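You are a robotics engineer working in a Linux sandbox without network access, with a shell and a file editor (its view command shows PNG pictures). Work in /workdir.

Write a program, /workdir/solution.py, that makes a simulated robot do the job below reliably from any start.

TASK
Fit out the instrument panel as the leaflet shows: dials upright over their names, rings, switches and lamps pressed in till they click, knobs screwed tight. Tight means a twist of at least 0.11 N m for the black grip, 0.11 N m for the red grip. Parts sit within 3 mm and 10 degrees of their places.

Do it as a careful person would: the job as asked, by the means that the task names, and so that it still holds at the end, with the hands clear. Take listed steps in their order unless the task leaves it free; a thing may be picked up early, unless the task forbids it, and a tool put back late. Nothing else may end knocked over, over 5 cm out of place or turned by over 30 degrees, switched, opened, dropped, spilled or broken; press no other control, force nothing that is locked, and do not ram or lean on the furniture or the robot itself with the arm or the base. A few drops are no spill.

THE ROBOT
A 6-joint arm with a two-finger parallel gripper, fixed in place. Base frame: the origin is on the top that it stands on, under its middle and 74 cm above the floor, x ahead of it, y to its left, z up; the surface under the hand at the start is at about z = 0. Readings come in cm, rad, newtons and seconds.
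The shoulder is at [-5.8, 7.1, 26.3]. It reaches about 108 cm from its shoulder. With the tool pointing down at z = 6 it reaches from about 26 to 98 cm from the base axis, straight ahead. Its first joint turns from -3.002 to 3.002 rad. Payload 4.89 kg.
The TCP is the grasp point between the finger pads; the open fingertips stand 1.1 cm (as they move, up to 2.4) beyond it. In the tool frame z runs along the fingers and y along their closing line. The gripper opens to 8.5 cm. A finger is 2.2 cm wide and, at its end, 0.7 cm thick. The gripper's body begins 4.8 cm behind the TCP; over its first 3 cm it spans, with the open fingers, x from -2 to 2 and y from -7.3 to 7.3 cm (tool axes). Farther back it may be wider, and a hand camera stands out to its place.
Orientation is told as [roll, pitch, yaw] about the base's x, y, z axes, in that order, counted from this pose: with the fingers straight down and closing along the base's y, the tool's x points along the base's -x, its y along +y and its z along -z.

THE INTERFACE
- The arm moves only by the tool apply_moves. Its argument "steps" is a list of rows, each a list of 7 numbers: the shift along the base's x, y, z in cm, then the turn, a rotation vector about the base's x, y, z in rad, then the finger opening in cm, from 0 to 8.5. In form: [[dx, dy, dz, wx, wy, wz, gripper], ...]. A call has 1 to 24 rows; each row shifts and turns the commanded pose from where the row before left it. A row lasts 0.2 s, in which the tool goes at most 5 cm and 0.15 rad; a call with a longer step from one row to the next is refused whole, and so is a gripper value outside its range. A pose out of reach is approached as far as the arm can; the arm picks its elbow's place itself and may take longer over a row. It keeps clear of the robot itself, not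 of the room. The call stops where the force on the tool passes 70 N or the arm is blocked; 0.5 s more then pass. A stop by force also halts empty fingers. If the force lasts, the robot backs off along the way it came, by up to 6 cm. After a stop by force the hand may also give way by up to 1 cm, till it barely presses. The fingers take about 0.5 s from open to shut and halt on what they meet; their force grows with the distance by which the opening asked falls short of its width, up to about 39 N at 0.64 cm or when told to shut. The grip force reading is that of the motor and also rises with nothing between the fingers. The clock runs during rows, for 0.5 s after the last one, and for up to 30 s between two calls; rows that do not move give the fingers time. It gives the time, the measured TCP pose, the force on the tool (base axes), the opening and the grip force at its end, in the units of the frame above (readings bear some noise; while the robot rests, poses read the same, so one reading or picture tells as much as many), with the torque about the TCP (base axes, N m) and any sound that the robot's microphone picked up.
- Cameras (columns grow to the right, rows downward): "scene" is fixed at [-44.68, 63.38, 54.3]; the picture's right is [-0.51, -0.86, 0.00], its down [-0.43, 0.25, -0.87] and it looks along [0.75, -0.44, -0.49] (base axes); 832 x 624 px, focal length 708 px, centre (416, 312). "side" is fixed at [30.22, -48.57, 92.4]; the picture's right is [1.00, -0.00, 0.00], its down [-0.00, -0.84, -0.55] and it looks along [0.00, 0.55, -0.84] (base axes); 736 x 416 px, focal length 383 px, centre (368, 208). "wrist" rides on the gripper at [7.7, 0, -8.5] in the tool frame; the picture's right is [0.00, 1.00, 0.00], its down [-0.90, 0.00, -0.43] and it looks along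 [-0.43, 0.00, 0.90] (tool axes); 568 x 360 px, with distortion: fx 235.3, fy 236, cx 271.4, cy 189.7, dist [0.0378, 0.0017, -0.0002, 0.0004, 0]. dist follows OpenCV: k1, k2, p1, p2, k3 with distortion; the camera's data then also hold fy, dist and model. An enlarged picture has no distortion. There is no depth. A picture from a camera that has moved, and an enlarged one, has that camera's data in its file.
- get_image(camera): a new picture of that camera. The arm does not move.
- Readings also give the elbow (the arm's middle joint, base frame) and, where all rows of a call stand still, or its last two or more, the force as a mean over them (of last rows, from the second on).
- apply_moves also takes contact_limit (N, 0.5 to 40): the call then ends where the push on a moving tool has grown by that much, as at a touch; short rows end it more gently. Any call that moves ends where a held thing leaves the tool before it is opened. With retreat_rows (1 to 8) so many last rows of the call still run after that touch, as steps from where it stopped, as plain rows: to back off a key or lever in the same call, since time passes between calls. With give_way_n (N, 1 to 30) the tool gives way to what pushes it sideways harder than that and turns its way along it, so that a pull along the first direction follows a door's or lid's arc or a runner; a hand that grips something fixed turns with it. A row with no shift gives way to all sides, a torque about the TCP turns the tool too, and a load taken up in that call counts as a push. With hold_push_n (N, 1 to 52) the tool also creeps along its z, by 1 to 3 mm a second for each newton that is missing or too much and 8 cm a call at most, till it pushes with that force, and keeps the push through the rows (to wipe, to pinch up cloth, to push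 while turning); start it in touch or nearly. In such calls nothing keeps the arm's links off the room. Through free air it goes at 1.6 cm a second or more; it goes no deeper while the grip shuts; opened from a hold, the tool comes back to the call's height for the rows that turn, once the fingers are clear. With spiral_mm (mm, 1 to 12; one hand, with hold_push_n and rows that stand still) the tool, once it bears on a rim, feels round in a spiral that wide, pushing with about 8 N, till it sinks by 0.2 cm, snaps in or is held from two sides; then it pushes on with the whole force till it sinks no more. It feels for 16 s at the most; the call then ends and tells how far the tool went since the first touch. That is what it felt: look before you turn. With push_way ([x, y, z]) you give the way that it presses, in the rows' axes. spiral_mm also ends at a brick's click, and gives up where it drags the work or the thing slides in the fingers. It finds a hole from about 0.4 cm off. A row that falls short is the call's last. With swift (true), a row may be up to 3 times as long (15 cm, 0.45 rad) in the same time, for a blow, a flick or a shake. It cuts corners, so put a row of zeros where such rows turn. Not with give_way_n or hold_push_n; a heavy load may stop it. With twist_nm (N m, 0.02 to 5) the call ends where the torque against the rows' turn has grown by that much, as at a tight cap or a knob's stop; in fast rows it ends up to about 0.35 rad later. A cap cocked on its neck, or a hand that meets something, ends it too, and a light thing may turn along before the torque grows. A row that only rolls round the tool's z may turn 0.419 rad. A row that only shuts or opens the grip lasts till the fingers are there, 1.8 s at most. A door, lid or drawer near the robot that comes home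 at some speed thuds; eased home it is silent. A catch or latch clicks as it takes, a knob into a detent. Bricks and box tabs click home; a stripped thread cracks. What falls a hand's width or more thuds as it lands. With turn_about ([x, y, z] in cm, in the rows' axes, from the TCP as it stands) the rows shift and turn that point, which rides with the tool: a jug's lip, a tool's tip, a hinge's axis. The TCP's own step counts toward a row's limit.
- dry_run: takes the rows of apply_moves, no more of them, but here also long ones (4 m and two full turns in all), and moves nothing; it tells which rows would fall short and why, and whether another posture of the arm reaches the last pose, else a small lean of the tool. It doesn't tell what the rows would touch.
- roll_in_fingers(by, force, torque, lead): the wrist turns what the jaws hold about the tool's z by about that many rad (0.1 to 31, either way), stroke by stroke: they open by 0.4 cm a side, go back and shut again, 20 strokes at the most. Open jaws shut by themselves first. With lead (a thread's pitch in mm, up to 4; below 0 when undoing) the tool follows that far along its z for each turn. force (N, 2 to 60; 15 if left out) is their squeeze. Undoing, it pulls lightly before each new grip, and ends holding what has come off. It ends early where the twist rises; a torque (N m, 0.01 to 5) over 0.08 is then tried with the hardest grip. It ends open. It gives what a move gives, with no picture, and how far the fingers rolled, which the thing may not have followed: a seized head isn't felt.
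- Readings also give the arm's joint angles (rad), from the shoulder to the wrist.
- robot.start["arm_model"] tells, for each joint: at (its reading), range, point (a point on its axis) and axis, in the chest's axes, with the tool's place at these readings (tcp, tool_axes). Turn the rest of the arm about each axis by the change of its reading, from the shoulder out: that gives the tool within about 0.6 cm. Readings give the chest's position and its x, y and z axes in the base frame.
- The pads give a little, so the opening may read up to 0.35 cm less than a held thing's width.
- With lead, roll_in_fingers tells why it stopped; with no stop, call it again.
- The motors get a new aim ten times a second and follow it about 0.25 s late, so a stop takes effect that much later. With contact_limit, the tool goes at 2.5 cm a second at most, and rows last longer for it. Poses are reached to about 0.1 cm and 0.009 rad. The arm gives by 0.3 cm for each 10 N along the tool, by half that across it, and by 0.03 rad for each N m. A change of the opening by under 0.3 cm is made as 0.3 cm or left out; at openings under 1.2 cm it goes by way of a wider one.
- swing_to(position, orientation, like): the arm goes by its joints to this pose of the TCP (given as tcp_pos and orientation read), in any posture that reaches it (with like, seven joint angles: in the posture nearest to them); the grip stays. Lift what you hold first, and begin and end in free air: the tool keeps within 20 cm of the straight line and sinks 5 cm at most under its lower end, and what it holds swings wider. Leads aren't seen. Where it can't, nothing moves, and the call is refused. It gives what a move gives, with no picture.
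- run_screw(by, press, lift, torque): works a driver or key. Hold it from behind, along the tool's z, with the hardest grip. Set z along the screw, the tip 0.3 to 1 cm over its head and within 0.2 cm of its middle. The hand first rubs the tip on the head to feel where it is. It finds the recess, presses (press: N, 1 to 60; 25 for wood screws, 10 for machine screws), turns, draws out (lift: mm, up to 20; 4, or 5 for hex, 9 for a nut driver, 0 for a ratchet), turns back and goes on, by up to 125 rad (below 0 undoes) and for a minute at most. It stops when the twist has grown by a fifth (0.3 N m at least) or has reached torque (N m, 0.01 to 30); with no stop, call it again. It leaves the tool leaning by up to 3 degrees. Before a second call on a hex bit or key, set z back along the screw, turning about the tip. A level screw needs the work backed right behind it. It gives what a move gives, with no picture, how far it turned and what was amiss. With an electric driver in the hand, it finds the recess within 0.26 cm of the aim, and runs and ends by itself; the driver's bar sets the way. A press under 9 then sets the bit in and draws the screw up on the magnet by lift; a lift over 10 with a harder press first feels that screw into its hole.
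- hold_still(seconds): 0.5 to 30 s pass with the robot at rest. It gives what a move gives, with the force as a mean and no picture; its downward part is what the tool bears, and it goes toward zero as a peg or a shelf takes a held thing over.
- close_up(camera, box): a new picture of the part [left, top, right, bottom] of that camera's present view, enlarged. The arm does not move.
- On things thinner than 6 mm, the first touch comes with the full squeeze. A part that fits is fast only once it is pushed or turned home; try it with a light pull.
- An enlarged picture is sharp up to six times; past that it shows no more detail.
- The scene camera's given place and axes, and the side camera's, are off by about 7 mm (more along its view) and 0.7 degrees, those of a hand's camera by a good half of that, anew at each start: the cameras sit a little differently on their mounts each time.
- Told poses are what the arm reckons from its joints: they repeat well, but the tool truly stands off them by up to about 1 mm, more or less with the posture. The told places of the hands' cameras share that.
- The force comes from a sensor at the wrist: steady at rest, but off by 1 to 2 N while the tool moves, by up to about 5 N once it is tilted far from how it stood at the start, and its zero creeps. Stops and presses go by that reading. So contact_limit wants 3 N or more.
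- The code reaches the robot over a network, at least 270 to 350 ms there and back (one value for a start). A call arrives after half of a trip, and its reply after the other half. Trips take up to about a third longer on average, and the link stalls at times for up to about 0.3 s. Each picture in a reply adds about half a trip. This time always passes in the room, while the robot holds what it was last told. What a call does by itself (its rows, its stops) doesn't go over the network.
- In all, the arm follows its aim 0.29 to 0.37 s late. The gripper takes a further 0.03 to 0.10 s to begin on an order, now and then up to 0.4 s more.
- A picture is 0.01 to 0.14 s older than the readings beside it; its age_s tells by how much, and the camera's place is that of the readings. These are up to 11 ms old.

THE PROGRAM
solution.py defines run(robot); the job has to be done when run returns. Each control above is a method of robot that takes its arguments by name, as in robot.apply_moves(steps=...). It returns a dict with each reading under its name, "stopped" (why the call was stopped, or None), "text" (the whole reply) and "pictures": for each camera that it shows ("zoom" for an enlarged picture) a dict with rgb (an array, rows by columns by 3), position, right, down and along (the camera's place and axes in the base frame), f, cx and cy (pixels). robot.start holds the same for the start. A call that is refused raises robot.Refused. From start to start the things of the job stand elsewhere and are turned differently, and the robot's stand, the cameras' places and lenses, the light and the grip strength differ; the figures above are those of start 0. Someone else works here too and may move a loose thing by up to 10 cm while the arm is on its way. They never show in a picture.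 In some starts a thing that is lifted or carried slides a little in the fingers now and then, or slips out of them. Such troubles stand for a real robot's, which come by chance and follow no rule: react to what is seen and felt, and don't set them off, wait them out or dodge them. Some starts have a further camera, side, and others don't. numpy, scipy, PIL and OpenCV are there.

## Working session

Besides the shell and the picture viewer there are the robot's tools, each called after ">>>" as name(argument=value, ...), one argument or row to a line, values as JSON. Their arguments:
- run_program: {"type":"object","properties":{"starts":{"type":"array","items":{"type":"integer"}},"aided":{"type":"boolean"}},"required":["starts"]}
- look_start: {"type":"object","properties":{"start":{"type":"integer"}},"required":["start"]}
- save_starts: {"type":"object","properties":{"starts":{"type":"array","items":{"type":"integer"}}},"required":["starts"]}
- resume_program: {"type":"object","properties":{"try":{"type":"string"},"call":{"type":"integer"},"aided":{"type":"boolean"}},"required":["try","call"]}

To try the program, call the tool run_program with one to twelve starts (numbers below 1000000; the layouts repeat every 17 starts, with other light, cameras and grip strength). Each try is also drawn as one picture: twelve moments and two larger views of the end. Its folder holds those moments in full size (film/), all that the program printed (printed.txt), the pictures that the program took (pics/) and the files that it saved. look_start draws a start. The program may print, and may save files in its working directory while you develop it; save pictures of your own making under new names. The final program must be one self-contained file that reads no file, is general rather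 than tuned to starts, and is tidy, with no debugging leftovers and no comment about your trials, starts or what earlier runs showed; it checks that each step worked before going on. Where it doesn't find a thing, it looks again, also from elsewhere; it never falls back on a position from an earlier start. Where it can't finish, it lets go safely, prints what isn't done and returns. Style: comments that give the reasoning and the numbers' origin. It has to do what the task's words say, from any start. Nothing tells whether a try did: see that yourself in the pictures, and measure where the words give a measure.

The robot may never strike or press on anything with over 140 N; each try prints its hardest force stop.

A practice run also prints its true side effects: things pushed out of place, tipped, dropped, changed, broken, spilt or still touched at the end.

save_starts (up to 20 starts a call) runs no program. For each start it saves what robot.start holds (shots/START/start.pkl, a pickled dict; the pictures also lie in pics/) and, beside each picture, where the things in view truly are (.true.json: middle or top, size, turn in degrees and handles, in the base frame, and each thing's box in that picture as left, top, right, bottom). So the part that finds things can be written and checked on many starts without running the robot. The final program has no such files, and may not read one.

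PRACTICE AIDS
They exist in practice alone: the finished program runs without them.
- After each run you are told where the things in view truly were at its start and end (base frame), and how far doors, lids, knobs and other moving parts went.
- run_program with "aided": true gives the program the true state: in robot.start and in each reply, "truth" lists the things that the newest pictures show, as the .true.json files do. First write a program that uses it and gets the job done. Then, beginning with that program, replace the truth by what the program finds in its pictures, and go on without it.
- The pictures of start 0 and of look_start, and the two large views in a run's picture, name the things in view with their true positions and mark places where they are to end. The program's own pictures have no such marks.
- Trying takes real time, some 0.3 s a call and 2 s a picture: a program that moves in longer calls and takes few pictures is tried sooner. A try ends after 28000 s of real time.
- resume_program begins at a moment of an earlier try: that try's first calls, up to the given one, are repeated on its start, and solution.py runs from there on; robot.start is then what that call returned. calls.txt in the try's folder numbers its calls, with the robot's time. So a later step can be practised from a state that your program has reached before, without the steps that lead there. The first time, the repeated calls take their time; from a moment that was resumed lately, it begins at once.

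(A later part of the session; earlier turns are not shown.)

```bash
cd /workdir; cat src/40_parts.py src/45_fallen.py
```

```text
# ---------------------------------------------------------------------------------------------
# The parts, and how to find them in a picture
# ---------------------------------------------------------------------------------------------

def turned(profile):
    """Points on a body of revolution, from (radius, height) pairs."""
    return np.concatenate([at_height(r * unit(np.arange(24) * np.pi / 12), z) for r, z in profile])


def slab(profile, half_y):
    """Corners of an upright plate, from (half width along x, height) pairs."""
    return np.array([(sx * x, sy * half_y, z) for x, z in profile for sx in (-1, 1) for sy in (-1, 1)])


# The parts' shapes where they stand at first, measured from pictures; heights from the bench.
# Toggles, lenses and the key stand in racks 2 cm high, with their stems sunk in them.
GAUGE_FACE, RING_TOP, RACK_TOP = 3.27, 1.4, 2.0
SHAPES = {
    "gauge": turned([(2.05, 0.0), (2.4, 2.1), (2.4, 3.4)]),
    "ring": turned([(2.77, 0.0), (2.77, 1.2), (2.59, RING_TOP)]),
    "toggle": slab([(0.85, RACK_TOP), (0.85, 2.9)], 1.2),
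    "lens": turned([(0.87, 2.3), (0.87, 2.9), (0.8, 3.23), (0.62, 3.51), (0.33, 3.7)]),
    "key": slab([(0.5, RACK_TOP), (1.2, 2.7), (1.2, 3.9), (0.5, 4.6)], 0.3),
    "knob": turned([(1.3, 0.0), (1.3, 1.3), (1.05, 1.65), (0.55, 1.87)]),
}
# The whole parts, as convex pieces: first the one that is gripped, then collar, lever and stem.
PIECES = {kind: [shape] for kind, shape in SHAPES.items()}
PIECES["gauge"] = [turned([(2.4, 2.1), (2.4, 3.4)]), turned([(2.05, 0.0), (2.05, 2.1)])]
PIECES["toggle"] += [turned([(0.2, 2.9), (0.2, 4.6)]), slab([(0.6, 0.6), (0.6, RACK_TOP)], 0.9)]
PIECES["lens"] += [turned([(0.95, RACK_TOP), (0.95, 2.3)]), turned([(0.6, 0.8), (0.6, RACK_TOP)])]
PIECES["key"] += [slab([(0.1, 0.6), (0.35, 1.0), (0.35, RACK_TOP)], 0.1)]
MIDDLES = {kind: np.array([0.0, 0.0, (shape[:, 2].min() + shape[:, 2].max()) / 2]) for kind, shape in SHAPES.items()}
GAUGES = [name + " gauge" for name in DIAL_SEATS]
COLOURED = ["toggle", "red lens", "green lens", "red knob", "black knob", "starter key"]
# The score over which a fit counts: about half way between those of the parts and of their look-alikes.
SURE = {"gauge": 0.64, "ring": 0.23, "toggle": 0.5, "lens": 0.6, "key": 0.6, "knob": 0.66}


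class Part:
    """An upright part; `z` tells how much higher it stands than where it is at first."""
    fallen = False

    def __init__(self, name, xy, angle=0.0, score=0.0, z=0.0):
        self.name, self.xy, self.angle, self.score = name, np.array(xy, float), float(angle), float(score)
        self.kind, self.z = name.split()[-1], z
        self.middle, self.R = at_height(self.xy, z) + MIDDLES[self.kind], turn3(self.angle)
        self.across = int(self.kind == "key")       # its own axis along which the jaws close, unless it is round

    def placed(self, points):
        return (points - MIDDLES[self.kind]) @ self.R.T + self.middle

    @property
    def points(self):
        return self.placed(SHAPES[self.kind])

    @cached_property
    def body(self):
        return self.placed(np.concatenate(PIECES[self.kind]))

    @property
    def foot(self):
        return self.body[:, 2].min()

    @property
    def radius(self):
        return np.linalg.norm(self.body[:, :2] - self.xy, axis=1).max()

    @property
    def width(self):
        return np.ptp(SHAPES[self.kind][:, self.across])

    @property
    def solid(self):
        return post(self.xy, self.radius, 0.0, self.body[:, 2].max())


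def summits(score, floor, apart):
    """Indices of the local maxima over `floor`, highest first."""
    top = cv2.dilate(score, np.ones((2 * apart + 1,) * 2, np.uint8))
    found = np.argwhere((score >= top) & (score > floor))
    return [tuple(index) for index in found[np.argsort(-score[tuple(found.T)])]]


# --- Dials: their faces are matched against drawings, in polar coordinates -------------------

FACE_RADII, FACE_ANGLES = np.arange(0.2, 2.36, 0.1), np.arange(120) * np.pi / 60
FACE_POINTS = FACE_RADII[:, None, None] * unit(FACE_ANGLES)
FACE_BLUR = 0.11


def draw_face(name):
    """A dial's face at 50 px a cm, upright, y growing with the rows; sizes measured from pictures."""
    black, white = (30, 30, 30), (215, 212, 200)
    image = np.full((261, 261, 3), black, np.uint8)

    def fill(points, colour):
        cv2.fillPoly(image, [np.round((np.array(points) * 50 + 130) * 16).astype(np.int32)], colour, cv2.LINE_AA, 4)

    def band(inner, outer, first, last, colour):
        around = unit(np.radians(90 - np.linspace(first, last, 60)))    # degrees clockwise from up
        fill(np.r_[inner * around, outer * around[::-1]], colour)

    def bar(half, y, thick, colour):
        fill([(-half, y - thick / 2), (half, y - thick / 2), (half, y + thick / 2), (-half, y + thick / 2)], colour)

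    ink, needle = white, None
    if name == "horizon":
        band(0, 2.23, -90, 90, (65, 135, 195))
        band(0, 2.23, 90, 270, (120, 68, 38))
        for half, y, thick in ((2.23, 0, 0.07), (0.33, 0.4, 0.04), (0.5, 0.8, 0.04), (0.33, -0.4, 0.04)):
            bar(half, y, thick, white)
        bar(1.1, -0.04, 0.12, (220, 140, 30))
    elif name == "altitude":
        ink, needle = black, 0
        band(0, 2.23, -180, 180, white)
        for tick in range(0, 360, 18):
            band(1.47, 1.97, tick - 1.2, tick + 1.2, black)
    else:
        colour, span, ticks, needle = {"fuel": ((220, 175, 30), 81, 5, 35), "speed": ((45, 155, 70), 135, 11, -50),
                                       "engine": ((205, 45, 40), 135, 11, 55)}[name]
        band(1.5, 1.92, -span, span, colour)
        for tick in np.linspace(-span, span, ticks):
            band(1.45, 1.95, tick - 1.3, tick + 1.3, white)
    if needle is not None:
        fill(np.array([(0, 1.6), (0.13, 0), (0, -0.35), (-0.13, 0)]) @ turn2(-np.radians(needle)).T, ink)
        band(0, 0.2, -180, 180, (120, 120, 120))
    # Once blurred, the name is a bar about half ink; longer names are set smaller.
    behind = image[80, 130].astype(float)
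    bar(0.9, -0.97, 1.95 / len(name) + 0.02, tuple((behind + 0.45 * (np.array(ink) - behind)).tolist()))
    return image


def face_spectrum(polar, rim):
    """Brightness and two colour differences, the latter counted double, without their means and
    scaled to length one (so that glare and shade drop out); then the spectrum round the circle,
    for the radii within `rim`."""
    within = FACE_RADII < rim
    r, g, b = np.moveaxis(polar[..., within, :, :], -1, 0)
    values = np.stack([(r + g + b) / 3, r - g, g - b], -3)
    values = (values - values.mean((-1, -2), keepdims=True)) * np.sqrt(FACE_RADII[within])[:, None]
    values /= np.sqrt((values ** 2).sum((-1, -2, -3), keepdims=True)) + 1e-6
    return np.fft.rfft(values, axis=-1)


FACES = np.array([sample(cv2.GaussianBlur(draw_face(name).astype(np.float32), (0, 0), 50 * FACE_BLUR), FACE_POINTS * 50 + 130)
                  for name in DIAL_SEATS])


def fit_gauge(view, xy, z=0.0, rim=2.4, reach=0.7):
    """The dial that best matches the picture near xy; its score is a correlation, up to 1."""
    image = plan_view(view, xy, 3.4, 0.05, z + GAUGE_FACE, FACE_BLUR)
    faces, shift = face_spectrum(FACES, rim), np.zeros(2)
    for step in reach / np.array([2.0, 5.0, 15.0]):
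        shifts = level_grid(shift, 2 * step, step).reshape(-1, 2)
        seen = face_spectrum(sample(image, (shifts[:, None, None] + FACE_POINTS + 3.4) / 0.05), rim)
        match = np.fft.irfft(np.einsum("scrk,fcrk->sfk", seen, faces.conj()), axis=-1)
        index, face, turn = np.unravel_index(match.argmax(), match.shape)
        shift = shifts[index]
    before, top, after = match[index, face].take([turn - 1, turn, turn + 1], mode="wrap")
    turn += 0.5 * (before - after) / (before - 2 * top + after - 1e-9)
    return Part(GAUGES[face], xy + shift, turn * FACE_ANGLES[1], top, z)


# --- Rings: chrome mirrors its surroundings, so only the direction of its edges is reliable --

def roundness(field, step, inner, outer):
    """How well the edges in a band round each point run along circles about it, from -1 to 1."""
    x, y = np.moveaxis(level_grid((0, 0), outer, step), -1, 0)
    band = (np.hypot(x, y) >= inner) & (np.hypot(x, y) <= outer)
    kernel = (unit(2 * np.arctan2(y, x)) * band[..., None] / band.sum()).astype(np.float32)
    return sum(cv2.filter2D(field[..., k], -1, kernel[..., k], borderType=cv2.BORDER_CONSTANT) for k in (0, 1))


# Its circles as (radius, height, weight), measured from pictures: the two edges of the flat top, the
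# lip, the inner and the outer foot; and the middle of the top, where there is no edge.
RING_CIRCLES = np.array([(2.61, RING_TOP, 1), (2.24, RING_TOP, 1), (2.11, 1.28, 1), (2.45, 0, 1), (2.77, 0, 1), (2.43, RING_TOP, -1.5)])


def fit_ring(view, xy, z=0.0, reach=1.2):
    """The ring near xy, by those of its circles that are in sight; the score tells how round they are."""
    image = plan_view(view, xy, 4.6, 0.04, z + RING_TOP, 0.05)
    angles = np.arange(72) * np.pi / 36
    dy, dx = np.gradient(np.log(image.mean(-1) + 12))
    slopes = np.dstack([dx, dy]).astype(np.float32)
    radii, heights, weights = np.repeat(RING_CIRCLES, len(angles), axis=0).T
    normals = np.tile(unit(angles), (len(RING_CIRCLES), 1))
    points = view.on_level(view.project(at_height(xy + radii[:, None] * normals, z + heights)), z + RING_TOP) - xy
    shown = (heights > 0) | (abs(np.linalg.norm(points, axis=1) - 2.42) > 0.4) & (
        (np.linalg.norm(points, axis=1) < 2.42) == (radii < 2.6))
    points, normals, weights = points[shown], normals[shown], weights[shown]
    shift = np.zeros(2)
    for step, count in ((0.05, round(reach / 0.05)), (0.0125, 4)):
        shifts = level_grid(shift, count * step, step).reshape(-1, 2)
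        values = sample(slopes, (shifts[:, None] + points + 4.6) / 0.04)
        across, along = (values * normals).sum(-1), (values * normals[:, ::-1] * [1, -1]).sum(-1)
        shift = shifts[((np.sqrt(abs(across)) - np.sqrt(abs(along))) @ weights).argmax()]
    band = shift + np.arange(2.0, 2.81, 0.05)[:, None, None] * unit(angles)
    radial = (sample(edge_field(image, 0.04, 0.5), (band + 4.6) / 0.04) * unit(2 * angles)).sum(-1)
    # The worst third of the way round counts as much as the whole, so that an arc is no ring.
    thirds = np.convolve(np.tile(radial.mean(0), 2), np.ones(24) / 24, "valid")
    return Part("bezel ring", xy + shift, 0.0, (thirds.min() + thirds.mean()) / 2, z)


# --- Plain-coloured parts: their outline is fitted to where their colour ends ----------------

def tint(name, colours):
    """How strongly colours (with the bench's as 1, 1, 1) are those of a part; its usual
    surroundings, bench or wood, lie about 1 lower."""
    r, g, b = np.moveaxis(np.log(colours + 0.06), -1, 0)
    if name.startswith("red"):
        return (r - g - 0.7 * np.maximum(g - b, 0)) / 0.8
    if name.startswith("green"):
        return (g - np.maximum(r, b)) / 0.6
    if name == "starter key":
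        return np.minimum((r - g) / 0.24, (g - b) / 0.37)
    return -np.maximum(np.maximum(r, g), b) / 0.9


def outline(view, points, count=48):
    """Evenly spread pixels on the outline of a convex body, and the outward normals there."""
    hull = cv2.convexHull(view.project(points).astype(np.float32))[:, 0].astype(float)
    sides = np.roll(hull, -1, 0) - hull
    ends = np.cumsum(np.linalg.norm(sides, axis=1))
    along = (np.arange(count) + 0.5) * ends[-1] / count
    side = np.searchsorted(ends, along)
    ways = sides[side] / np.linalg.norm(sides[side], axis=1, keepdims=True)
    return hull[side] + sides[side] - ways * (ends[side] - along)[:, None], ways[:, ::-1] * [1, -1]


def fit_outline(view, part, white, reach=0.7, turns=(0.0,)):
    """Shifts and turns a part till its colour is inside the outline and not outside."""
    feature = tint(part.name, view.smooth / white).astype(np.float32)
    pixel = pixel_size(view, part.middle)
    for step, widths, spread in ((reach / 4, (0.2, 0.35), turns), (reach / 12, (0.08, 0.16), (-0.1, 0, 0.1)),
                                 (reach / 36, (0.04, 0.08, 0.16), (-0.06, -0.03, 0, 0.03, 0.06))):
        places = level_grid(part.xy, 4 * step, step).reshape(-1, 2)
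        shifts = view.project(at_height(places, part.middle[2])) - view.project(part.middle)
        widths = np.maximum(np.array(widths) / pixel, np.arange(len(widths)) * 0.6 + 1.2)[:, None, None]
        trials = []
        for turn in spread if part.kind in ("toggle", "key") else (0.0,):
            uv, normals = outline(view, Part(part.name, part.xy, part.angle + turn, z=part.z).points)
            inside, outside = (sample(feature, shifts[:, None, None] + uv + side * widths * normals) for side in (-1, 1))
            scores = np.tanh(1.5 * (inside - outside)).mean((1, 2))
            trials.append(Part(part.name, places[scores.argmax()], part.angle + turn, scores.max(), part.z))
        part = max(trials, key=lambda trial: trial.score)
    if inner_tint(view, part, white) < (1.3 if part.kind == "key" else 0.55):
        part.score = 0.0
    return part


def inner_tint(view, part, white):
    """The tint within a part's outline.  The key's is 1.65 to 2.5, that of wood 0.9 and more in shade."""
    uv, _ = outline(view, part.points)
    inward = np.array([0.2, 0.45, 0.7])[:, None, None] * (uv.mean(0) - uv)
    return np.median(tint(part.name, view.sample(uv + inward) / white))


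def on_rack(view, part, white):
    """Whether there is wood round a part: a fifth redder than the bench, and a third less blue."""
    uv, normals = outline(view, part.points)
    r, g, b = np.log(view.sample(uv + normals * 0.35 / pixel_size(view, part.middle)) / white + 0.06).T
    return np.mean((r - g > 0.11) & (r - g < 0.4) & (g - b > 0.18)) > 0.3


# --- All parts in a picture ------------------------------------------------------------------

def apart(view, part, others):
    """Whether a part's place in the picture is not already taken by one of the others."""
    here = tuple(view.project(part.middle).tolist())
    return all(cv2.pointPolygonTest(outline(view, other.points)[0].astype(np.float32), here, False) < 0
               and np.linalg.norm(other.xy - part.xy) > 0.7 * (other.radius + part.radius) for other in others)


def find_parts(view, white, names, usable, angle):
    """The loose parts of these names in a picture.  `usable` tells which 3D points the picture shows on
    the open bench; toggles and the key, which look alike from two sides, get the turn nearest `angle`."""
    rays = view.rays(level_grid(view.size / 2, view.size / 2, 20.0).reshape(-1, 2))
    ground = view.c[:2] + rays[:, :2] * (view.c[2] / np.maximum(-rays[:, 2], 0.55))[:, None]
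    centre, half, step = (ground.min(0) + ground.max(0)) / 2, np.ptp(ground, axis=0) / 2 + 2, 0.125
    grid = level_grid(centre, half, step)

    def places(score, floor, z):
        xy = np.array([grid[index] for index in summits(score, floor, 8)]).reshape(-1, 2)
        return xy[usable(at_height(xy, z))][:14] if len(xy) else xy

    found = []

    def keep(trials):
        for part in sorted(trials, key=lambda part: -part.score):
            if part.name in names and part.score > SURE[part.kind] and apart(view, part, found):
                found.append(part)

    field = edge_field(plan_view(view, centre, half, step, GAUGE_FACE, 0.12), step, 0.8)
    score = np.maximum(roundness(field, step, 1.4, 2.5), roundness(field, step, 2.05, 2.55))
    keep(fit_gauge(view, xy) for xy in places(score, 0.15, GAUGE_FACE))
    trials = []
    for name in COLOURED:
        model = Part(name, centre, angle)
        z, blur = model.middle[2], 0.6 * model.radius / step
        feature = tint(name, plan_view(view, centre, half, step, z, 0.12) / white).astype(np.float32)
        score = cv2.GaussianBlur(feature, (0, 0), blur) - cv2.GaussianBlur(feature, (0, 0), 2 * blur)
        for xy in places(score, 0.1, z):
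            if apart(view, Part(name, xy), found):
                part = fit_outline(view, Part(name, xy, angle), white, turns=np.arange(-6, 6) * np.pi / 12)
                if (part.kind != "toggle" or on_rack(view, part, white)) and (part.kind != "key" or inner_tint(view, part, white) > 1.7):
                    trials.append(part)
    keep(trials)
    field = edge_field(plan_view(view, centre, half, step, RING_TOP, 0.12), step, 0.4)
    keep(fit_ring(view, xy) for xy in places(roundness(field, step, 2.0, 2.8), 0.2, RING_TOP))
    return found


# --- A part that has fallen: it may lie any way up, on anything ------------------------------

# Circles on its top (+1) or underside (-1), as radius, height and side: they tell which way up it is.
CIRCLES = {"gauge": [(2.23, GAUGE_FACE, 1), (2.05, 0.0, -1)], "knob": [(0.3, 0.0, -1)],
           "ring": [(2.61, RING_TOP, 1), (2.24, RING_TOP, 1), (2.11, 1.28, 1), (2.45, 0.0, -1), (2.77, 0.0, -1)]}


class Fallen(Part):
    """A part in any attitude."""
    fallen = True

    def __init__(self, name, middle, R, score=0.0):
        super().__init__(name, middle[:2], 0.0, score, middle[2] - MIDDLES[name.split()[-1]][2])
        self.R, self.tilt = R, np.arccos(np.clip(R[2, 2], -1, 1))
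        if abs(R[2, self.across]) > abs(R[2, 1 - self.across]) + 0.3:
            self.across = 1 - self.across

    def edges(self, view, solids):
        """Pixels on its edges in a picture, their normals, and which of them bound the first piece.
        Pieces hide one another, and a stem may have sunk into one of the solids."""
        first, *others = (self.placed(piece) for piece in PIECES[self.kind])
        pieces = [first] + [piece for piece in others if clearance(piece.mean(0), solids) > 0]
        found, outlines = [], []
        for piece in sorted(pieces, key=lambda piece: np.linalg.norm(piece.mean(0) - view.c)):
            uv, normals = outline(view, piece, 32)
            shown = np.ones(len(uv), bool)
            for nearer, outwards in outlines:
                shown &= ((uv[:, None] - nearer) * outwards).sum(-1).max(1) > 0
            outlines.append((uv, normals))
            found.append((uv[shown], normals[shown], np.full(shown.sum(), piece is first)))
        for radius, height, side in CIRCLES.get(self.kind, []):
            if side * self.R[:, 2] @ (view.c - self.middle) > 3:
                found.append((*outline(view, self.placed(turned([(radius, height)])), 16), np.zeros(16, bool)))
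        return [np.concatenate(column) for column in zip(*found)]


def likely_places(views, name, white, centre, half):
    """Where the views agree on a patch of the part's colour or, for dials and rings, on round edges."""
    step, heights = 0.125, np.arange(0.5, 8.1, 0.5)
    grid, layers = level_grid(centre, half, step), []
    for z in heights:
        answers = []
        for view in views:
            image, shown = plan_view(view, centre, half, step, z, 0.12), view.in_sight(at_height(grid, z))
            if name in COLOURED:
                colour = np.clip(tint(name, image / white), 0, 2) * shown
                answers.append(cv2.GaussianBlur(colour, (0, 0), 0.6 / step) - cv2.GaussianBlur(colour, (0, 0), 1.2 / step))
            else:
                answers.append(roundness(edge_field(image, step, 0.4) * shown[..., None], step, 2.0, 2.8))
        layers.append(np.mean(answers, axis=0) + np.min(answers, axis=0))
    score, layer = np.max(layers, axis=0).astype(np.float32), np.argmax(layers, axis=0)
    return [at_height(grid[index], heights[layer[index]]) for index in summits(score, 0.05, 8)]


def fit_fallen(views, name, white, places, solids, known):
    """The best pose of a part near one of the places, by how well edges run where it would have them
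    and by its colour ending there.  Attitudes all round are tried on blurred pictures; the best are
    refined by ever smaller random changes on ever sharper ones.  It cannot reach into the `solids`,
    nor be one of the `known` parts."""
    kind, random = name.split()[-1], np.random.default_rng(0)
    size = np.ptp(SHAPES[kind], axis=0).max()
    cube = np.stack(np.meshgrid(*[np.arange(-2, 3)] * 3), -1).reshape(-1, 3)

    def features(view, blur):
        pixel = pixel_size(view, places[0])
        image = cv2.GaussianBlur(view.smooth, (0, 0), max(blur / pixel, 0.3))
        colour = tint(name, image / white).astype(np.float32)
        return view, edge_field(image, pixel, 0.5), colour, np.float32(view.hand == 0), (1.5 * blur + 0.05) / pixel

    def best_shift(middle, R, shifts, pictures):
        part, scores = Fallen(name, middle, R), 0.0
        near = [solid for solid in solids if solid.distance(middle) < size]
        for view, field, colour, free, width in pictures:
            uv, normals, first = part.edges(view, near)
            uv = uv + (view.project(middle + shifts) - view.project(middle))[:, None]
            evidence, weights = (sample(field, uv) * unit(2 * np.arctan2(normals[:, 1], normals[:, 0]))).sum(-1), sample(free, uv)
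            if name in COLOURED:
                rim, out = uv[:, first], width * normals[first]
                inside = np.minimum(sample(colour, rim - out), sample(colour, (rim + view.project(middle + shifts)[:, None]) / 2))
                evidence[:, first] += np.tanh(1.5 * (inside - sample(colour, rim + out)))
            scores += (evidence * weights).sum(1) / (weights.sum(1) + weights[:, first].sum(1) * (name in COLOURED) + 8) / len(pictures)
        points = part.placed(PIECES[kind][0]) + shifts[:, None]
        depth = -np.min([solid.distance(points).min(1) for solid in near] + [part.foot + shifts[:, 2]], axis=0)
        scores -= 0.5 * np.maximum(depth - 0.15, 0)
        for other in known:
            scores -= (other.kind == kind) * (np.linalg.norm(middle + shifts - other.middle, axis=1) < 0.3 * size)
        return Fallen(name, middle + shifts[scores.argmax()], R, scores.max())

    pictures = [features(view, 0.04 * size + 0.08) for view in views]
    attitudes = [np.eye(3), FINGERS_DOWN, *Rotation.random(400 if kind in ("toggle", "key") else 150, random).as_matrix()]
    parts = [best_shift(place, R, cube * [0.08, 0.08, 0.18] * size, pictures) for place in places for R in attitudes]
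    for count, turn, shift, blur in ((24, 0.2, 0.15, 0.16), (10, 0.12, 0.1, 0.1), (5, 0.07, 0.06, 0.06), (3, 0.04, 0.03, 0.04), (1, 0.02, 0.02, 0.03)):
        pictures = [features(view, blur) for view in views]
        parts = sorted(parts, key=lambda part: -part.score)[:count]
        for index, part in enumerate(parts):
            part = best_shift(part.middle, part.R, cube * shift, pictures)
            for change in Rotation.from_rotvec(random.normal(0, turn, (16, 3))).as_matrix():
                part = max(part, best_shift(part.middle, change @ part.R, cube * shift, pictures), key=lambda part: part.score)
            parts[index] = part
    # Heights are the least sure: what is nearly on the bench or on the panel is taken to rest there.
    part = parts[0]
    drop = min(part.foot, part.foot - PANEL_TOP, key=abs)
    return Fallen(name, part.middle - [0, 0, drop * (abs(drop) < 0.4)], part.R, part.score)
```

```bash
cd /workdir; cat src/50_bench.py src/70_job.py
```

```text
# ---------------------------------------------------------------------------------------------
# The bench
# ---------------------------------------------------------------------------------------------

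OVER_ALL = 9.0      # clears every part, loose or fitted: the knobs end highest, at 7.6
ON_RACKS = ("toggle", "lens", "key")
SEARCH_MIDDLE, SEARCH_HALF = np.array([0.0, -7.0]), np.array([62.0, 31.0])   # the bench, in the panel's frame

# Where the panel is measured from: place, height, turn and posture.  Headings all round tell the camera's
# shift from the panel's, heights tell it from a tilt, and the flipped wrist reverses its own joints' errors.
PANEL_STOPS = [((0, 5), 14, 0.0, USUAL), ((-12, 0), 14, 1.2, USUAL), ((-6, 0), 20, 2.2, USUAL), ((12, 0), 14, -1.2, USUAL),
               ((6, 0), 20, -2.2, USUAL), ((0, -2), 12, 0.0, FLIPPED), ((-11, -2), 12, 1.2, FLIPPED), ((11, -2), 12, -1.2, FLIPPED)]


class Bench:
    """What is known of the bench: the panel, the loose parts, and how to look for them."""

    def __init__(self, arm, mover):
        self.arm, self.mover, self.kin = arm, mover, arm.kin
        self.panel = self.board = self.white = None     # its pose, its body, and the bench's colour
        self.left = list(STEPS)
        self.parts, self.racks, self.fitted = [], [], []
        self.cells = self.likely = self.unseen = None   # places on the bench, and their weights in a search
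        self.viewpoints = []

    @property
    def wanted(self):
        return [name for name, _ in self.left]

    def set_panel(self, panel, spare=0.0):
        """Takes the panel's pose, with the leaflet that leans back behind it and the wall."""
        self.panel = panel

        def behind(normals, offsets):
            normals = np.array(normals, float) @ turn3(panel.angle).T
            return Solid(normals, np.array(offsets) + spare + normals[:, :2] @ panel.origin)

        leaflet = behind([(0, -1, 0.45), (1, 0, 0), (-1, 0, 0), (0, 0, 1)], [-14, 22, 22, 28])
        self.kin.tall = [leaflet, behind([(0, -1, 0)], [-37])]
        self.mover.solids = STAND + self.kin.tall
        self.mover.floor = OVER_ALL
        self.mover.swing_bearing = self.kin.bearing(panel.origin)

    def go_over_panel(self, xy, z, turn, posture=None):
        """Goes to the lowest pose in reach over a place on the panel; `turn` counts from its up."""
        heading = self.panel.angle + np.pi / 2 + turn
        return any(self.mover.reach(Pose(at_height(self.panel.to_base(xy), z + lift), heading), posture) for lift in (0, 3, 6, 10))

    def measure_panel(self, guess):
        """Looks at a guessed panel from above, then fits it and the errors of the arm's readings
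        together: the seats have less than 1 mm of play."""
        self.set_panel(guess, spare=4.0)
        if not any(self.go_over_panel((0, 0), 27, turn, USUAL) for turn in (0.0, 0.8, -0.8)):
            return False
        view = self.arm.look()
        score, panel = spot_panel(view, guess.origin, 32, 0.4)
        if score < 0.35:
            return False
        self.set_panel(panel, spare=1.0)
        beside = at_height(panel.to_base(level_grid((0, -5), (40, 15), 1.0)), 0.0)
        self.white = bench_colour(view.sample(view.project(beside[view.in_sight(beside)])))
        views = [self.arm.look(at_height(panel.to_base(PANEL_OUTLINE), PANEL_TOP))]
        for xy, z, turn, posture in PANEL_STOPS:
            if self.go_over_panel(xy, z, turn, posture):
                views.append(self.arm.look(at_height(level_grid(panel.to_base(np.array(xy) * 0.7), 9.0, 9.0), PANEL_TOP)))
        panel, errors, share = fit_panel(views, panel)
        if share < 0.65 or len(views) < 4:
            return False
        self.arm.correct(errors)
        self.set_panel(panel)
        self.board = prism(panel.to_base(PANEL_OUTLINE), 0.0, PANEL_TOP)
        return True

    def panel_guesses(self):
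        """The start pictures first, then the hand camera from high poses all round."""
        guesses = [spot_panel(View(picture), (35, 0), 100, 0.8) for picture in self.arm.robot.start["pictures"].values()]
        yield from (panel for score, panel in sorted(guesses, key=lambda guess: -guess[0]) if score > 0.25)
        for bearing in (0.0, 0.7, -0.7, 1.4, -1.4):
            self.kin.tall, self.mover.solids, self.mover.floor = [], list(STAND), 32.0
            pose = Pose(at_height(self.kin.shoulder[:2] + 33 * unit(bearing), 42.0), bearing)
            if self.mover.reach(pose):
                score, panel = spot_panel(self.arm.look(), pose.p, 60, 0.8)
                if score > 0.25:
                    yield panel

    def find_panel(self):
        self.arm.go(self.arm.pose.at(max(self.arm.p[2], 38.0)))    # above the leaflet, wherever it stands
        if not any(self.measure_panel(guess) for guess in self.panel_guesses()):
            self.panel = None
            raise Trouble("the panel was not found")
        self.plan_survey()

    def plan_survey(self):
        """Works out which bench cells each of a set of viewpoints shows well."""
        local = level_grid(SEARCH_MIDDLE, SEARCH_HALF - 2, 3.0).reshape(-1, 2)
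        away = prism(PANEL_OUTLINE, -1, 1).distance(at_height(local, 0.0))
        cells = at_height(self.panel.to_base(local), 1.0)
        free = (away > 1) & (np.min([solid.distance(cells) for solid in self.mover.solids], axis=0) > 1)
        self.cells, self.likely = cells[free], np.exp(-away[free] / 15)
        self.unseen = np.ones(len(self.cells))
        for xy in level_grid((0, -10), (50, 20), 10.0).reshape(-1, 2):
            for turn in np.arange(8) * np.pi / 4:
                pose = Pose(at_height(self.panel.to_base(xy), 23.0), self.panel.angle + turn)
                if self.kin.allows(pose, USUAL, 0.1) is None or clearance(self.mover.skin([pose]), self.mover.solids) < 3:
                    continue
                self.viewpoints.append((pose, self.shown(self.arm.view_from(pose), self.cells)))

    def shown(self, view, points, slant=1.0):
        """Whether parts at these points would be in full view, within a slant from the plumb line."""
        good = np.linalg.norm(points[:, :2] - view.c[:2], axis=1) < slant * (view.c[2] - points[:, 2])
        for shift in at_height(2.6 * unit(np.arange(4) * np.pi / 2), 0.0):
            good &= view.in_sight(points + shift)
        for solid in self.mover.solids + [self.board]:
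            good &= ~solid.hides(view.c, points)
        return good

    def look(self):
        """Takes a picture from where the hand stands, and brings the list of parts up to date."""
        view = self.arm.look()

        def usable(points):
            local = self.panel.from_base(points)
            return (self.shown(view, points, 1.15) & (abs(local - SEARCH_MIDDLE) < SEARCH_HALF).all(-1)
                    & (self.board.distance(at_height(points, 1.0)) > 0.7))

        found = find_parts(view, self.white, self.wanted, usable, self.panel.angle)
        for old in self.parts:
            if old.name not in self.wanted or any(new.name == old.name and np.linalg.norm(new.xy - old.xy) < 2 for new in found):
                continue
            # Glare may hide a part once; a dial that was seen elsewhere has been moved.
            if self.shown(view, old.middle[None], 0.8)[0]:
                old.score /= 2
            if old.score > SURE[old.kind] / 2 and all(np.linalg.norm(new.xy - old.xy) > 2 for new in found):
                found.append(old)
            elif old.kind == "gauge" and old.score > SURE["gauge"] / 2 and all(new.name != old.name for new in found):
                found = [new for new in found if new.kind != "ring" or np.linalg.norm(new.xy - old.xy) > 2] + [old]
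        self.parts = found
        for part in found:
            if part.kind in ON_RACKS and all(rack.distance(at_height(part.xy, 1.0)) > -0.5 for rack in self.racks):
                self.racks.append(block(part.xy, self.panel.angle, (2.3, 1.55), 0.0, RACK_TOP))

    def look_around(self, near=None):
        """Looks from the viewpoint that shows most of what is least well seen, or of what lies
        round a place."""
        likely = self.likely if near is None else np.exp(-np.linalg.norm(self.cells[:, :2] - near, axis=1) / 6)

        def worth(viewpoint):
            pose, shown = viewpoint
            way = abs(self.kin.joints(pose, USUAL) - self.arm.reading["joint angles"]).max()
            return (likely * self.unseen)[shown].sum() / (1 + way / 12)

        for pose, shown in sorted(self.viewpoints, key=worth, reverse=True)[:30]:
            if self.mover.reach(pose, USUAL, OPEN):
                self.unseen[shown] *= 0.04
                return self.look()
        raise Trouble("no viewpoint is in reach")

    def named(self, name):
        return [part for part in self.parts if part.name == name]

    def forget(self, part):
        self.parts = [other for other in self.parts if other.kind != part.kind or np.linalg.norm(other.xy - part.xy) > 2]

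    def forget_around(self, xy):
        self.parts = [part for part in self.parts if np.linalg.norm(part.xy - xy) > 10]
        self.racks = [rack for rack in self.racks if rack.distance(at_height(xy, 1.0)) > 5]

    def search(self, names, near=None):
        """Looks around till a part for each of the names is known; False if the bench has been
        gone over twice in vain."""
        self.unseen[:] = 1.0
        for _ in range(16):
            if all(len(self.named(name)) >= names.count(name) for name in names):
                return True
            self.look_around(near if self.unseen.min() > 1e-3 else None)
        return False

    def views_round(self, place, half):
        """Enlarged pictures of a place from three sides, as far as the hand gets to where it shows."""
        views = []
        for heading in self.arm.pose.heading + np.array([0, 2, -2, 1, -1, 3]) * np.pi / 3:
            poses = (Pose(place + at_height(-back * unit(heading), z), heading) for back, z in ((4, 12), (0, 12), (8, 18), (0, 18)))
            if len(views) < 3 and any((half > 6 or self.shown(self.arm.view_from(pose), place[None])[0])
                                      and self.mover.reach(pose, USUAL, OPEN) for pose in poses):
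                views.append(self.arm.look(at_height(level_grid(place, half, half), place[2])))
        return views

    def find_fallen(self, name, near):
        """Looks for a part that may lie any way up, from a place outwards; None if it isn't found."""
        def best(place, half, count):
            views = self.views_round(place, half + 3)
            places = likely_places(views, name, self.white, place, half + 2)[:count] if len(views) > 1 else []
            return fit_fallen(views, name, self.white, places, self.obstacles(), self.parts + self.fitted) if places else None

        centres = [near] + sorted(self.panel.to_base(level_grid(SEARCH_MIDDLE, (48, 16), 16.0).reshape(-1, 2)),
                                  key=lambda centre: np.linalg.norm(centre - near))
        for centre in centres[:10]:
            part = best(at_height(centre, 2.5), 9.0, 14)
            if part is not None and part.score > 0.3:
                part = best(part.middle, 1.5, 2)
                if part is not None and part.score > 0.42:
                    return part
        return None

    def obstacles(self, but=None):
        """Everything that the fingers might meet."""
        parts = [part.solid for part in self.parts + self.fitted if part is not but]
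        studs = [post(self.panel.to_base(xy), 0.6, 0.0, STUD_TOP) for xy in STUDS.values()]
        return self.mover.solids + self.racks + [self.board] + parts + studs


# ---------------------------------------------------------------------------------------------
# The job
# ---------------------------------------------------------------------------------------------

def run(robot):
    fitter = Fitter(robot)
    bench = fitter.bench
    try:
        bench.find_panel()
        bench.search(bench.wanted)
        fitter.work()
    except Trouble as trouble:
        print(f"Stopped at the {bench.wanted[0]}: {trouble}.")
    finally:
        fitter.withdraw()
        print("Not fitted: " + ", ".join(bench.wanted) + "." if bench.left else "The panel is fitted out.")
```

```bash
cd /workdir; sed -n 1,290p src/60_fitter.py
```

```text
# ---------------------------------------------------------------------------------------------
# Fetching and fitting
# ---------------------------------------------------------------------------------------------

# How each kind of part is handled, measured from pictures and by touch:
#   tips   the fingertips' height when it is picked up
#   rise   how much higher it stands in its seat
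#   entry  how far it goes down into or onto its seat (a knob: before it is turned)
Handling = namedtuple("Handling", "tips rise entry")
HANDLING = {"gauge": Handling(2.36, 1.8, 2.1), "ring": Handling(0.4, 4.0, 1.3), "toggle": Handling(2.2, 1.9, 1.4),
            "lens": Handling(2.65, 1.9, 1.2), "key": Handling(2.8, 2.3, 1.4), "knob": Handling(0.3, 6.3, 0.6)}
# What clicks in is pressed from above with the fingertips: on the ring's band, or either side of the
# lever.  A dome takes one fingertip alone, since two that share its top chatter on it.  These are
# the opening, how far the hand stands aside, and the height of the pressed surface when home.
PRESSES = {"ring": (4.2, 0.0, 5.62), "toggle": (1.25, 0.0, 5.05), "lens": (1.3, 1.0, 5.75)}
KEYED = ("gauge", "toggle", "key")      # these must keep their turn
HOVER = 1.6         # the last stop over a seat: room for a part that has slid down in the fingers
HOME = 0.4          # a part that stands no higher than this is in its seat; on a rim it stands 0.6 to 2.2 high
FEEL, CREEP = 0.25, 0.13    # cm a row where a touch is possible, and where it is sure: the impact grows with the speed
ALL_ROUND = np.arange(24) * np.pi / 12
LEANS = (0.0, 0.2, -0.2, 0.35, -0.35, 0.5, -0.5, 0.65, -0.65, 0.8, -0.8, 0.95)
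# What to put up with, in rising order: a swing to the wrist's other posture, a leaning hand, setting a
# part down to grip it anew, and a swing with the part in hand, which takes it 30 cm high.
SWING_COST, LEAN_COST, REGRIP_COST, LOADED_SWING_COST = 1.0, 2.5, 4.5, 9.0
Way = namedtuple("Way", "cost pose back posture gap part", defaults=[None])


def measure(view, part, white):
    """Fits one expected part."""
    if part.kind == "gauge":        # in its seat, a ring may cover the dial's edge
        return fit_gauge(view, part.xy, part.z, 1.95 if part.z else 2.4)
    if part.kind == "ring":
        return fit_ring(view, part.xy, part.z)
    return fit_outline(view, part, white, turns=(-0.15, 0.0, 0.15))


def askew(seen, part, degrees):
    """A seat leaves a part no room to shift, but one that stands high on the rim looks 0.7 cm off and more."""
    return (seen.name != part.name or abs(wrap(seen.angle - part.angle)) > np.radians(degrees)
            or np.linalg.norm(seen.xy - part.xy) > 0.6)


def headings_for(part):
    """The jaws close square to a part's axis, and on the flats of toggle and key."""
    if part.kind in ("toggle", "key"):
        return np.arctan2(*part.R[1::-1, part.across]) + np.array([0.5, -0.5]) * np.pi
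    headings = np.arctan2(*part.R[1::-1, 2]) + ALL_ROUND
    return headings[abs(unit(headings + np.pi / 2) @ part.R[:2, 2]) < 0.13]


def tips_drop(width, lean):
    """How far the fingertips' lowest corner is below the TCP."""
    return tip_reach(width) * np.cos(lean) + 1.1 * abs(np.sin(lean))


def grasp_pose(part, heading, lean=0.0):
    """The pose whose fingertips reach 0.7 cm below the place where the part is best held, but stay off
    what it lies on.  A leaning finger has a corner lowest, and bears best with that corner under the place."""
    place = part.placed(np.array([0, 0, HANDLING[part.kind].tips + 0.7]))
    p = place - Pose((0, 0, 0), heading, lean).R @ [-1.1 * np.clip(lean / 0.8, -1, 1), 0, tip_reach(part.width)]
    return Pose(at_height(p, max(place[2] - 0.7, part.foot + 0.2) + tips_drop(part.width, lean)), heading, lean)


def righted(part, grasp):
    """A fallen part and the grasp on it, as they are once the hand's lean has turned it upright.  The
    hand turns it by 1.8 rad at the most, so one that is upside down only gets onto its side."""
    if not part.fallen:
        return part, grasp
    tip, z = np.arctan2(part.R[:2, 2] @ unit(grasp.heading), part.R[2, 2]), part.z
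    if abs(tip) > 1.9:
        tip, z = tip - np.sign(tip) * np.pi / 2, part.middle[2] - part.width / 2
    turn = Rotation.from_rotvec(-tip * grasp.R[:, 1])
    return (Part(part.name, part.xy, grasp.heading + (1 - part.across) * np.pi / 2, part.score, z),
            Pose(part.middle + turn.apply(grasp.p - part.middle), grasp.heading, grasp.lean - tip))


def carried(grasp, part, xy, turn, z=0.0):
    """The tool's pose that takes a part, gripped at `grasp`, to another place, turn and height.  If the
    fingers reach below where a stem begins, they stay that much higher and the part drops the rest."""
    width, (part, grasp) = part.width, righted(part, grasp)
    lowest = RACK_TOP * (part.kind in ON_RACKS) + 0.1 + tips_drop(width, grasp.lean)
    p = at_height(xy + turn2(turn) @ (grasp.p[:2] - part.xy), z + max(grasp.p[2] - part.z, lowest))
    return Pose(p, grasp.heading + turn, grasp.lean)


class Fitter:
    def __init__(self, robot):
        self.arm = Arm(robot)
        self.kin, self.mover = self.arm.kin, Mover(self.arm)
        self.bench = Bench(self.arm, self.mover)
        self.held = None        # the part in the hand, as it stood when it was gripped
        self.taken = None       # the way by which it was taken, with the tool's pose at the grip
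        self.tried = []         # the grips tried in this step
        self.astray = None      # a part that was let go in its seat, till it has passed its check
        self.lost = None        # the name of a part that may have fallen, and where to look first

    # --- Choosing ways -------------------------------------------------------------------------

    def ways(self, pose, gaps, solids, height, plumb=None):
        """The ways to come down to a pose from `height` above it, in either posture.  Down to `plumb`
        above it, a leaning hand may come along its fingers.  The cost counts the joints' travel, and
        things that stand within 0.8 cm beside the fingers."""
        up, back = np.array([0.0, 0.0, 1.0]), -pose.R[:, 2]
        for posture in (USUAL, FLIPPED):
            joints = self.kin.allows(pose, posture, 0.03)
            if joints is None:
                continue
            for straight in (height, 3.0, plumb) if plumb and pose.lean else (height,):
                path = [pose.shifted(straight * up), pose.shifted(straight * up + (height - straight) / back[2] * back)]
                if (all(self.kin.allows(step, posture, 0.03) is not None for step in path)
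                        and clearance(self.mover.skin(between(pose, path[0], 4) + between(*path, 4), OPEN), self.mover.solids) > 1.3):
                    break
            else:
                continue
            moving = 0.08 * abs(joints - self.arm.reading["joint angles"]).max()
            for choice, gap in enumerate(gaps):
                skin = hand_points(gap) @ pose.R.T + pose.p
                if clearance(skin, solids) > 0.05 and skin[:, 2].min() > 0.1:
                    room = np.array([solid.distance(skin + 0.6 * up).min() for solid in solids])
                    yield Way(moving + 0.5 * choice + 4 * (np.maximum(0.8 - room, 0) ** 2).sum(), pose, path, posture, gap)

    def go_above(self, ways, gap=None):
        """Goes to the top of the cheapest way that the robot's dry run passes all along, also 4 mm
        nearer to its base, which leaves room to correct the aim.  Returns that way, or None."""
        ways, swing = list(ways), SWING_COST if self.held is None else LOADED_SWING_COST
        for _ in range(min(len(ways), 60)):
            way = ways.pop(np.argmin([way.cost + swing * (way.posture != self.arm.posture) for way in ways]))
            inward = at_height(-0.4 * unit(self.kin.bearing(way.pose.p)), 0.0)
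            then = [way.back[0], way.pose] + [pose.shifted(inward) for pose in (way.pose, *way.back)]
            if self.mover.reach(way.back[-1], way.posture, gap, then):
                return way
        return None

    def around_seat(self, seat, but=None):
        return [solid for solid in self.bench.obstacles(but) if -0.3 < solid.distance(at_height(seat, 4.0)) < 22]

    def ways_to_seat(self, part, grasp, seat):
        """The ways to bring a part, gripped at `grasp`, to its seat.  Only an upright hand turns a knob,
        and a fallen part that can stand on the bench gets a proper grip there first."""
        if (part.kind == "knob" and grasp.lean) or (part.fallen and part.kind not in ON_RACKS):
            return []
        how, solids = HANDLING[part.kind], self.around_seat(seat, part)
        turns = ALL_ROUND - grasp.heading
        if part.kind in KEYED:
            turns = self.bench.panel.angle - righted(part, grasp)[0].angle + np.pi * np.arange(1 + part.fallen)
        return [way for turn in turns for way in self.ways(carried(grasp, part, seat, turn, how.rise),
                                                           [part.width + 0.9], solids, how.entry + HOVER)]

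    def ways_to_pick(self, part, seat, leans):
        """The ways to pick a part up, with the cost of getting it into its seat."""
        solids = [solid for solid in self.bench.obstacles(but=part) if solid.distance(part.middle) < 22]
        gaps, onward = [part.width + 1.3, part.width + 0.7], {}
        plumb = 3.0 if part.kind in ON_RACKS or part.z else 0.5     # a stem has to be drawn out straight
        for lean in leans:
            for heading in headings_for(part):
                for way in self.ways(grasp_pose(part, heading, lean), gaps, solids, OVER_ALL + 0.3 - part.foot, plumb):
                    key = (heading * (part.kind in KEYED or part.fallen), lean)
                    if key not in onward:
                        onward[key] = self.ways_to_seat(part, way.pose, seat)
                    later = [to.cost + LOADED_SWING_COST * (to.posture != way.posture) for to in onward[key]]
                    after = righted(part, way.pose)[1].lean
                    later += [REGRIP_COST] * (part.kind not in ON_RACKS and min(LEANS) <= after <= max(LEANS))
                    if later:
                        leaning = LEAN_COST * (lean != 0) + 3 * (lean ** 2 + after ** 2)
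                        yield way._replace(cost=way.cost + leaning + min(later) + 3 * (part.score < SURE[part.kind]), part=part)

    # --- Picking up ----------------------------------------------------------------------------

    def close_look(self, part):
        around = at_height(level_grid(part.xy, part.radius + 1.0, part.radius + 1.0), part.middle[2])
        return measure(self.arm.look(around), part, self.bench.white)

    def holds(self, part):
        return abs(self.arm.width - part.width) < 0.3

    def go_to_pick(self, parts, seat):
        """Goes over the handiest of the parts.  The hand leans only where an upright one doesn't get at
        any: close to the arm's base, or at the end of its reach.  Grips that have failed cost more.  Returns
        the way, or None."""
        for leans, limit in ((LEANS[:1], LEAN_COST + 1), (LEANS, np.inf)):
            ways = [way._replace(cost=way.cost + sum(2.0 for pose in self.tried if np.linalg.norm(pose.p - way.pose.p) < 2
                                                     and abs(wrap(pose.heading - way.pose.heading)) < 0.8))
                    for part in parts for way in self.ways_to_pick(part, seat, leans)]
            way = self.go_above((way for way in ways if way.cost < limit), OPEN)
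            if way is not None:
                self.tried.append(way.pose)
                return way
        return None

    def pick(self, name, seat):
        """Picks up a part of this name.  Things may have been moved since they were last seen, so
        the grip is aimed by pictures from right above, and planned anew if they differ."""
        near = None
        for _ in range(8):
            if not self.bench.search([name], near):
                self.lost = name, self.bench.panel.origin if near is None else near
                raise Trouble("it was not found")
            parts = self.bench.named(name)
            if name not in ("bezel ring", "toggle"):
                parts = [max(parts, key=lambda part: part.score)]
            way = self.go_to_pick(parts, seat)
            if way is None:     # the part, or what seems to be in the way, may have been misread
                near = parts[0].xy
                self.bench.forget_around(near)
                continue
            part = way.part
            near = part.xy
            self.bench.look()
            seen = self.close_look(next((new for new in self.bench.named(name) if np.linalg.norm(new.xy - near) < 2), part))
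            self.bench.forget(part)
            if seen.score < 0.92 * SURE[seen.kind]:
                continue
            self.bench.parts.append(seen)
            aimed = grasp_pose(seen, way.pose.heading + (seen.angle - part.angle) * (seen.kind in ("toggle", "key")), way.pose.lean)
            skin = hand_points(way.gap) @ aimed.R.T + aimed.p
            if seen.name == name and np.linalg.norm(seen.xy - part.xy) < 0.6 and clearance(skin, self.bench.obstacles(but=seen)) > 0:
                if self.grip(seen, aimed, way):
                    return
        raise Trouble("it could not be gripped")

    def recover(self, seat):
        """Finds the lost part and picks it up, unless it has landed where the usual search sees it."""
        (name, near), self.lost = self.lost, None
        for _ in range(3):
            part = self.bench.find_fallen(name, near)
            if part is None or (part.tilt < 0.2 and abs(part.z) < 0.4):
                return self.bench.look()
            way = self.go_to_pick([part], seat)
            if way is not None and self.grip(part, way.pose, way):
                return None
            near = part.xy
        self.bench.parts.append(part)
        raise Trouble("it has fallen where it cannot be gripped")

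    def back_out(self, path):
        """Leaves along a path, or straight for its end if that is barred."""
        if not self.arm.go(*path) and not self.arm.go(path[-1]):
            raise Trouble("the hand cannot back out")

    def grip(self, part, pose, way):
        """Grips a part at a pose close to the way's, and lifts it.  False if it isn't there."""
        arm, how = self.arm, HANDLING[part.kind]
        path = [Pose(step.p + pose.p - way.pose.p, pose.heading, pose.lean) for step in way.back]
        arm.go(path[1], gap=way.gap, rest=2)
        # Down to the height of the tallest loose part at speed, then feeling for anything in the way.
        if pose.lean or part.z or part.fallen:
            down = arm.go(path[0], pose, step=FEEL, contact_limit=7)
        else:
            down = arm.go(pose.at(pose.p[2] + 5.1 - how.tips), rest=0) and arm.go(pose, step=FEEL, contact_limit=7)
        if down:
            arm.settle(pose)
            arm.jaws(max(part.width - 1.0, 0.0))    # the full force; shut any further, empty fingers would reach lower
        if not down or not self.holds(part):
            arm.jaws(way.gap)
            self.back_out(path)
            return False
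        self.bench.forget(part)
        self.held, self.astray = part, None
        # A part in a rack or seat pulls the hand to its middle, and is drawn out from there so as not to rub.
        pull = (arm.p - pose.p) @ pose.R[:, 1] * pose.R[:, 1]
        self.taken = way._replace(pose=Pose(arm.p - pull, pose.heading, pose.lean), back=path)
        self.mover.load = (part.body - pose.p) @ pose.R
        drawn = pose.shifted(pull + [0, 0, min(2.0, path[0].p[2] - pose.p[2])])
        arm.go(pose.shifted(pull), drawn, step=0.6, rest=0)
        self.back_out([step.shifted(pull) for step in path])
        if not self.holds(part):
            raise Trouble("it was lost in lifting")
        return True

    def let_go(self, gap):
        self.arm.jaws(gap)
        self.held, self.mover.load = None, np.zeros((0, 3))

    # --- Putting down --------------------------------------------------------------------------

    def rise(self, z):
        """Straight up.  Fingers that pressed on something may be told that they have lost it."""
        for _ in range(3):
            if self.arm.go(self.arm.pose.at(z)):
                return
        raise Trouble("the hand cannot rise")

    def touch_down(self, z):
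        """Creeps straight down to a height at most; True if something was met."""
        return not self.arm.go(self.arm.pose.at(z), step=CREEP, contact_limit=5, rest=0)

    def ease(self):
        """Takes a push off the tool, down to about 3 N, so that nothing jumps when the jaws open."""
```

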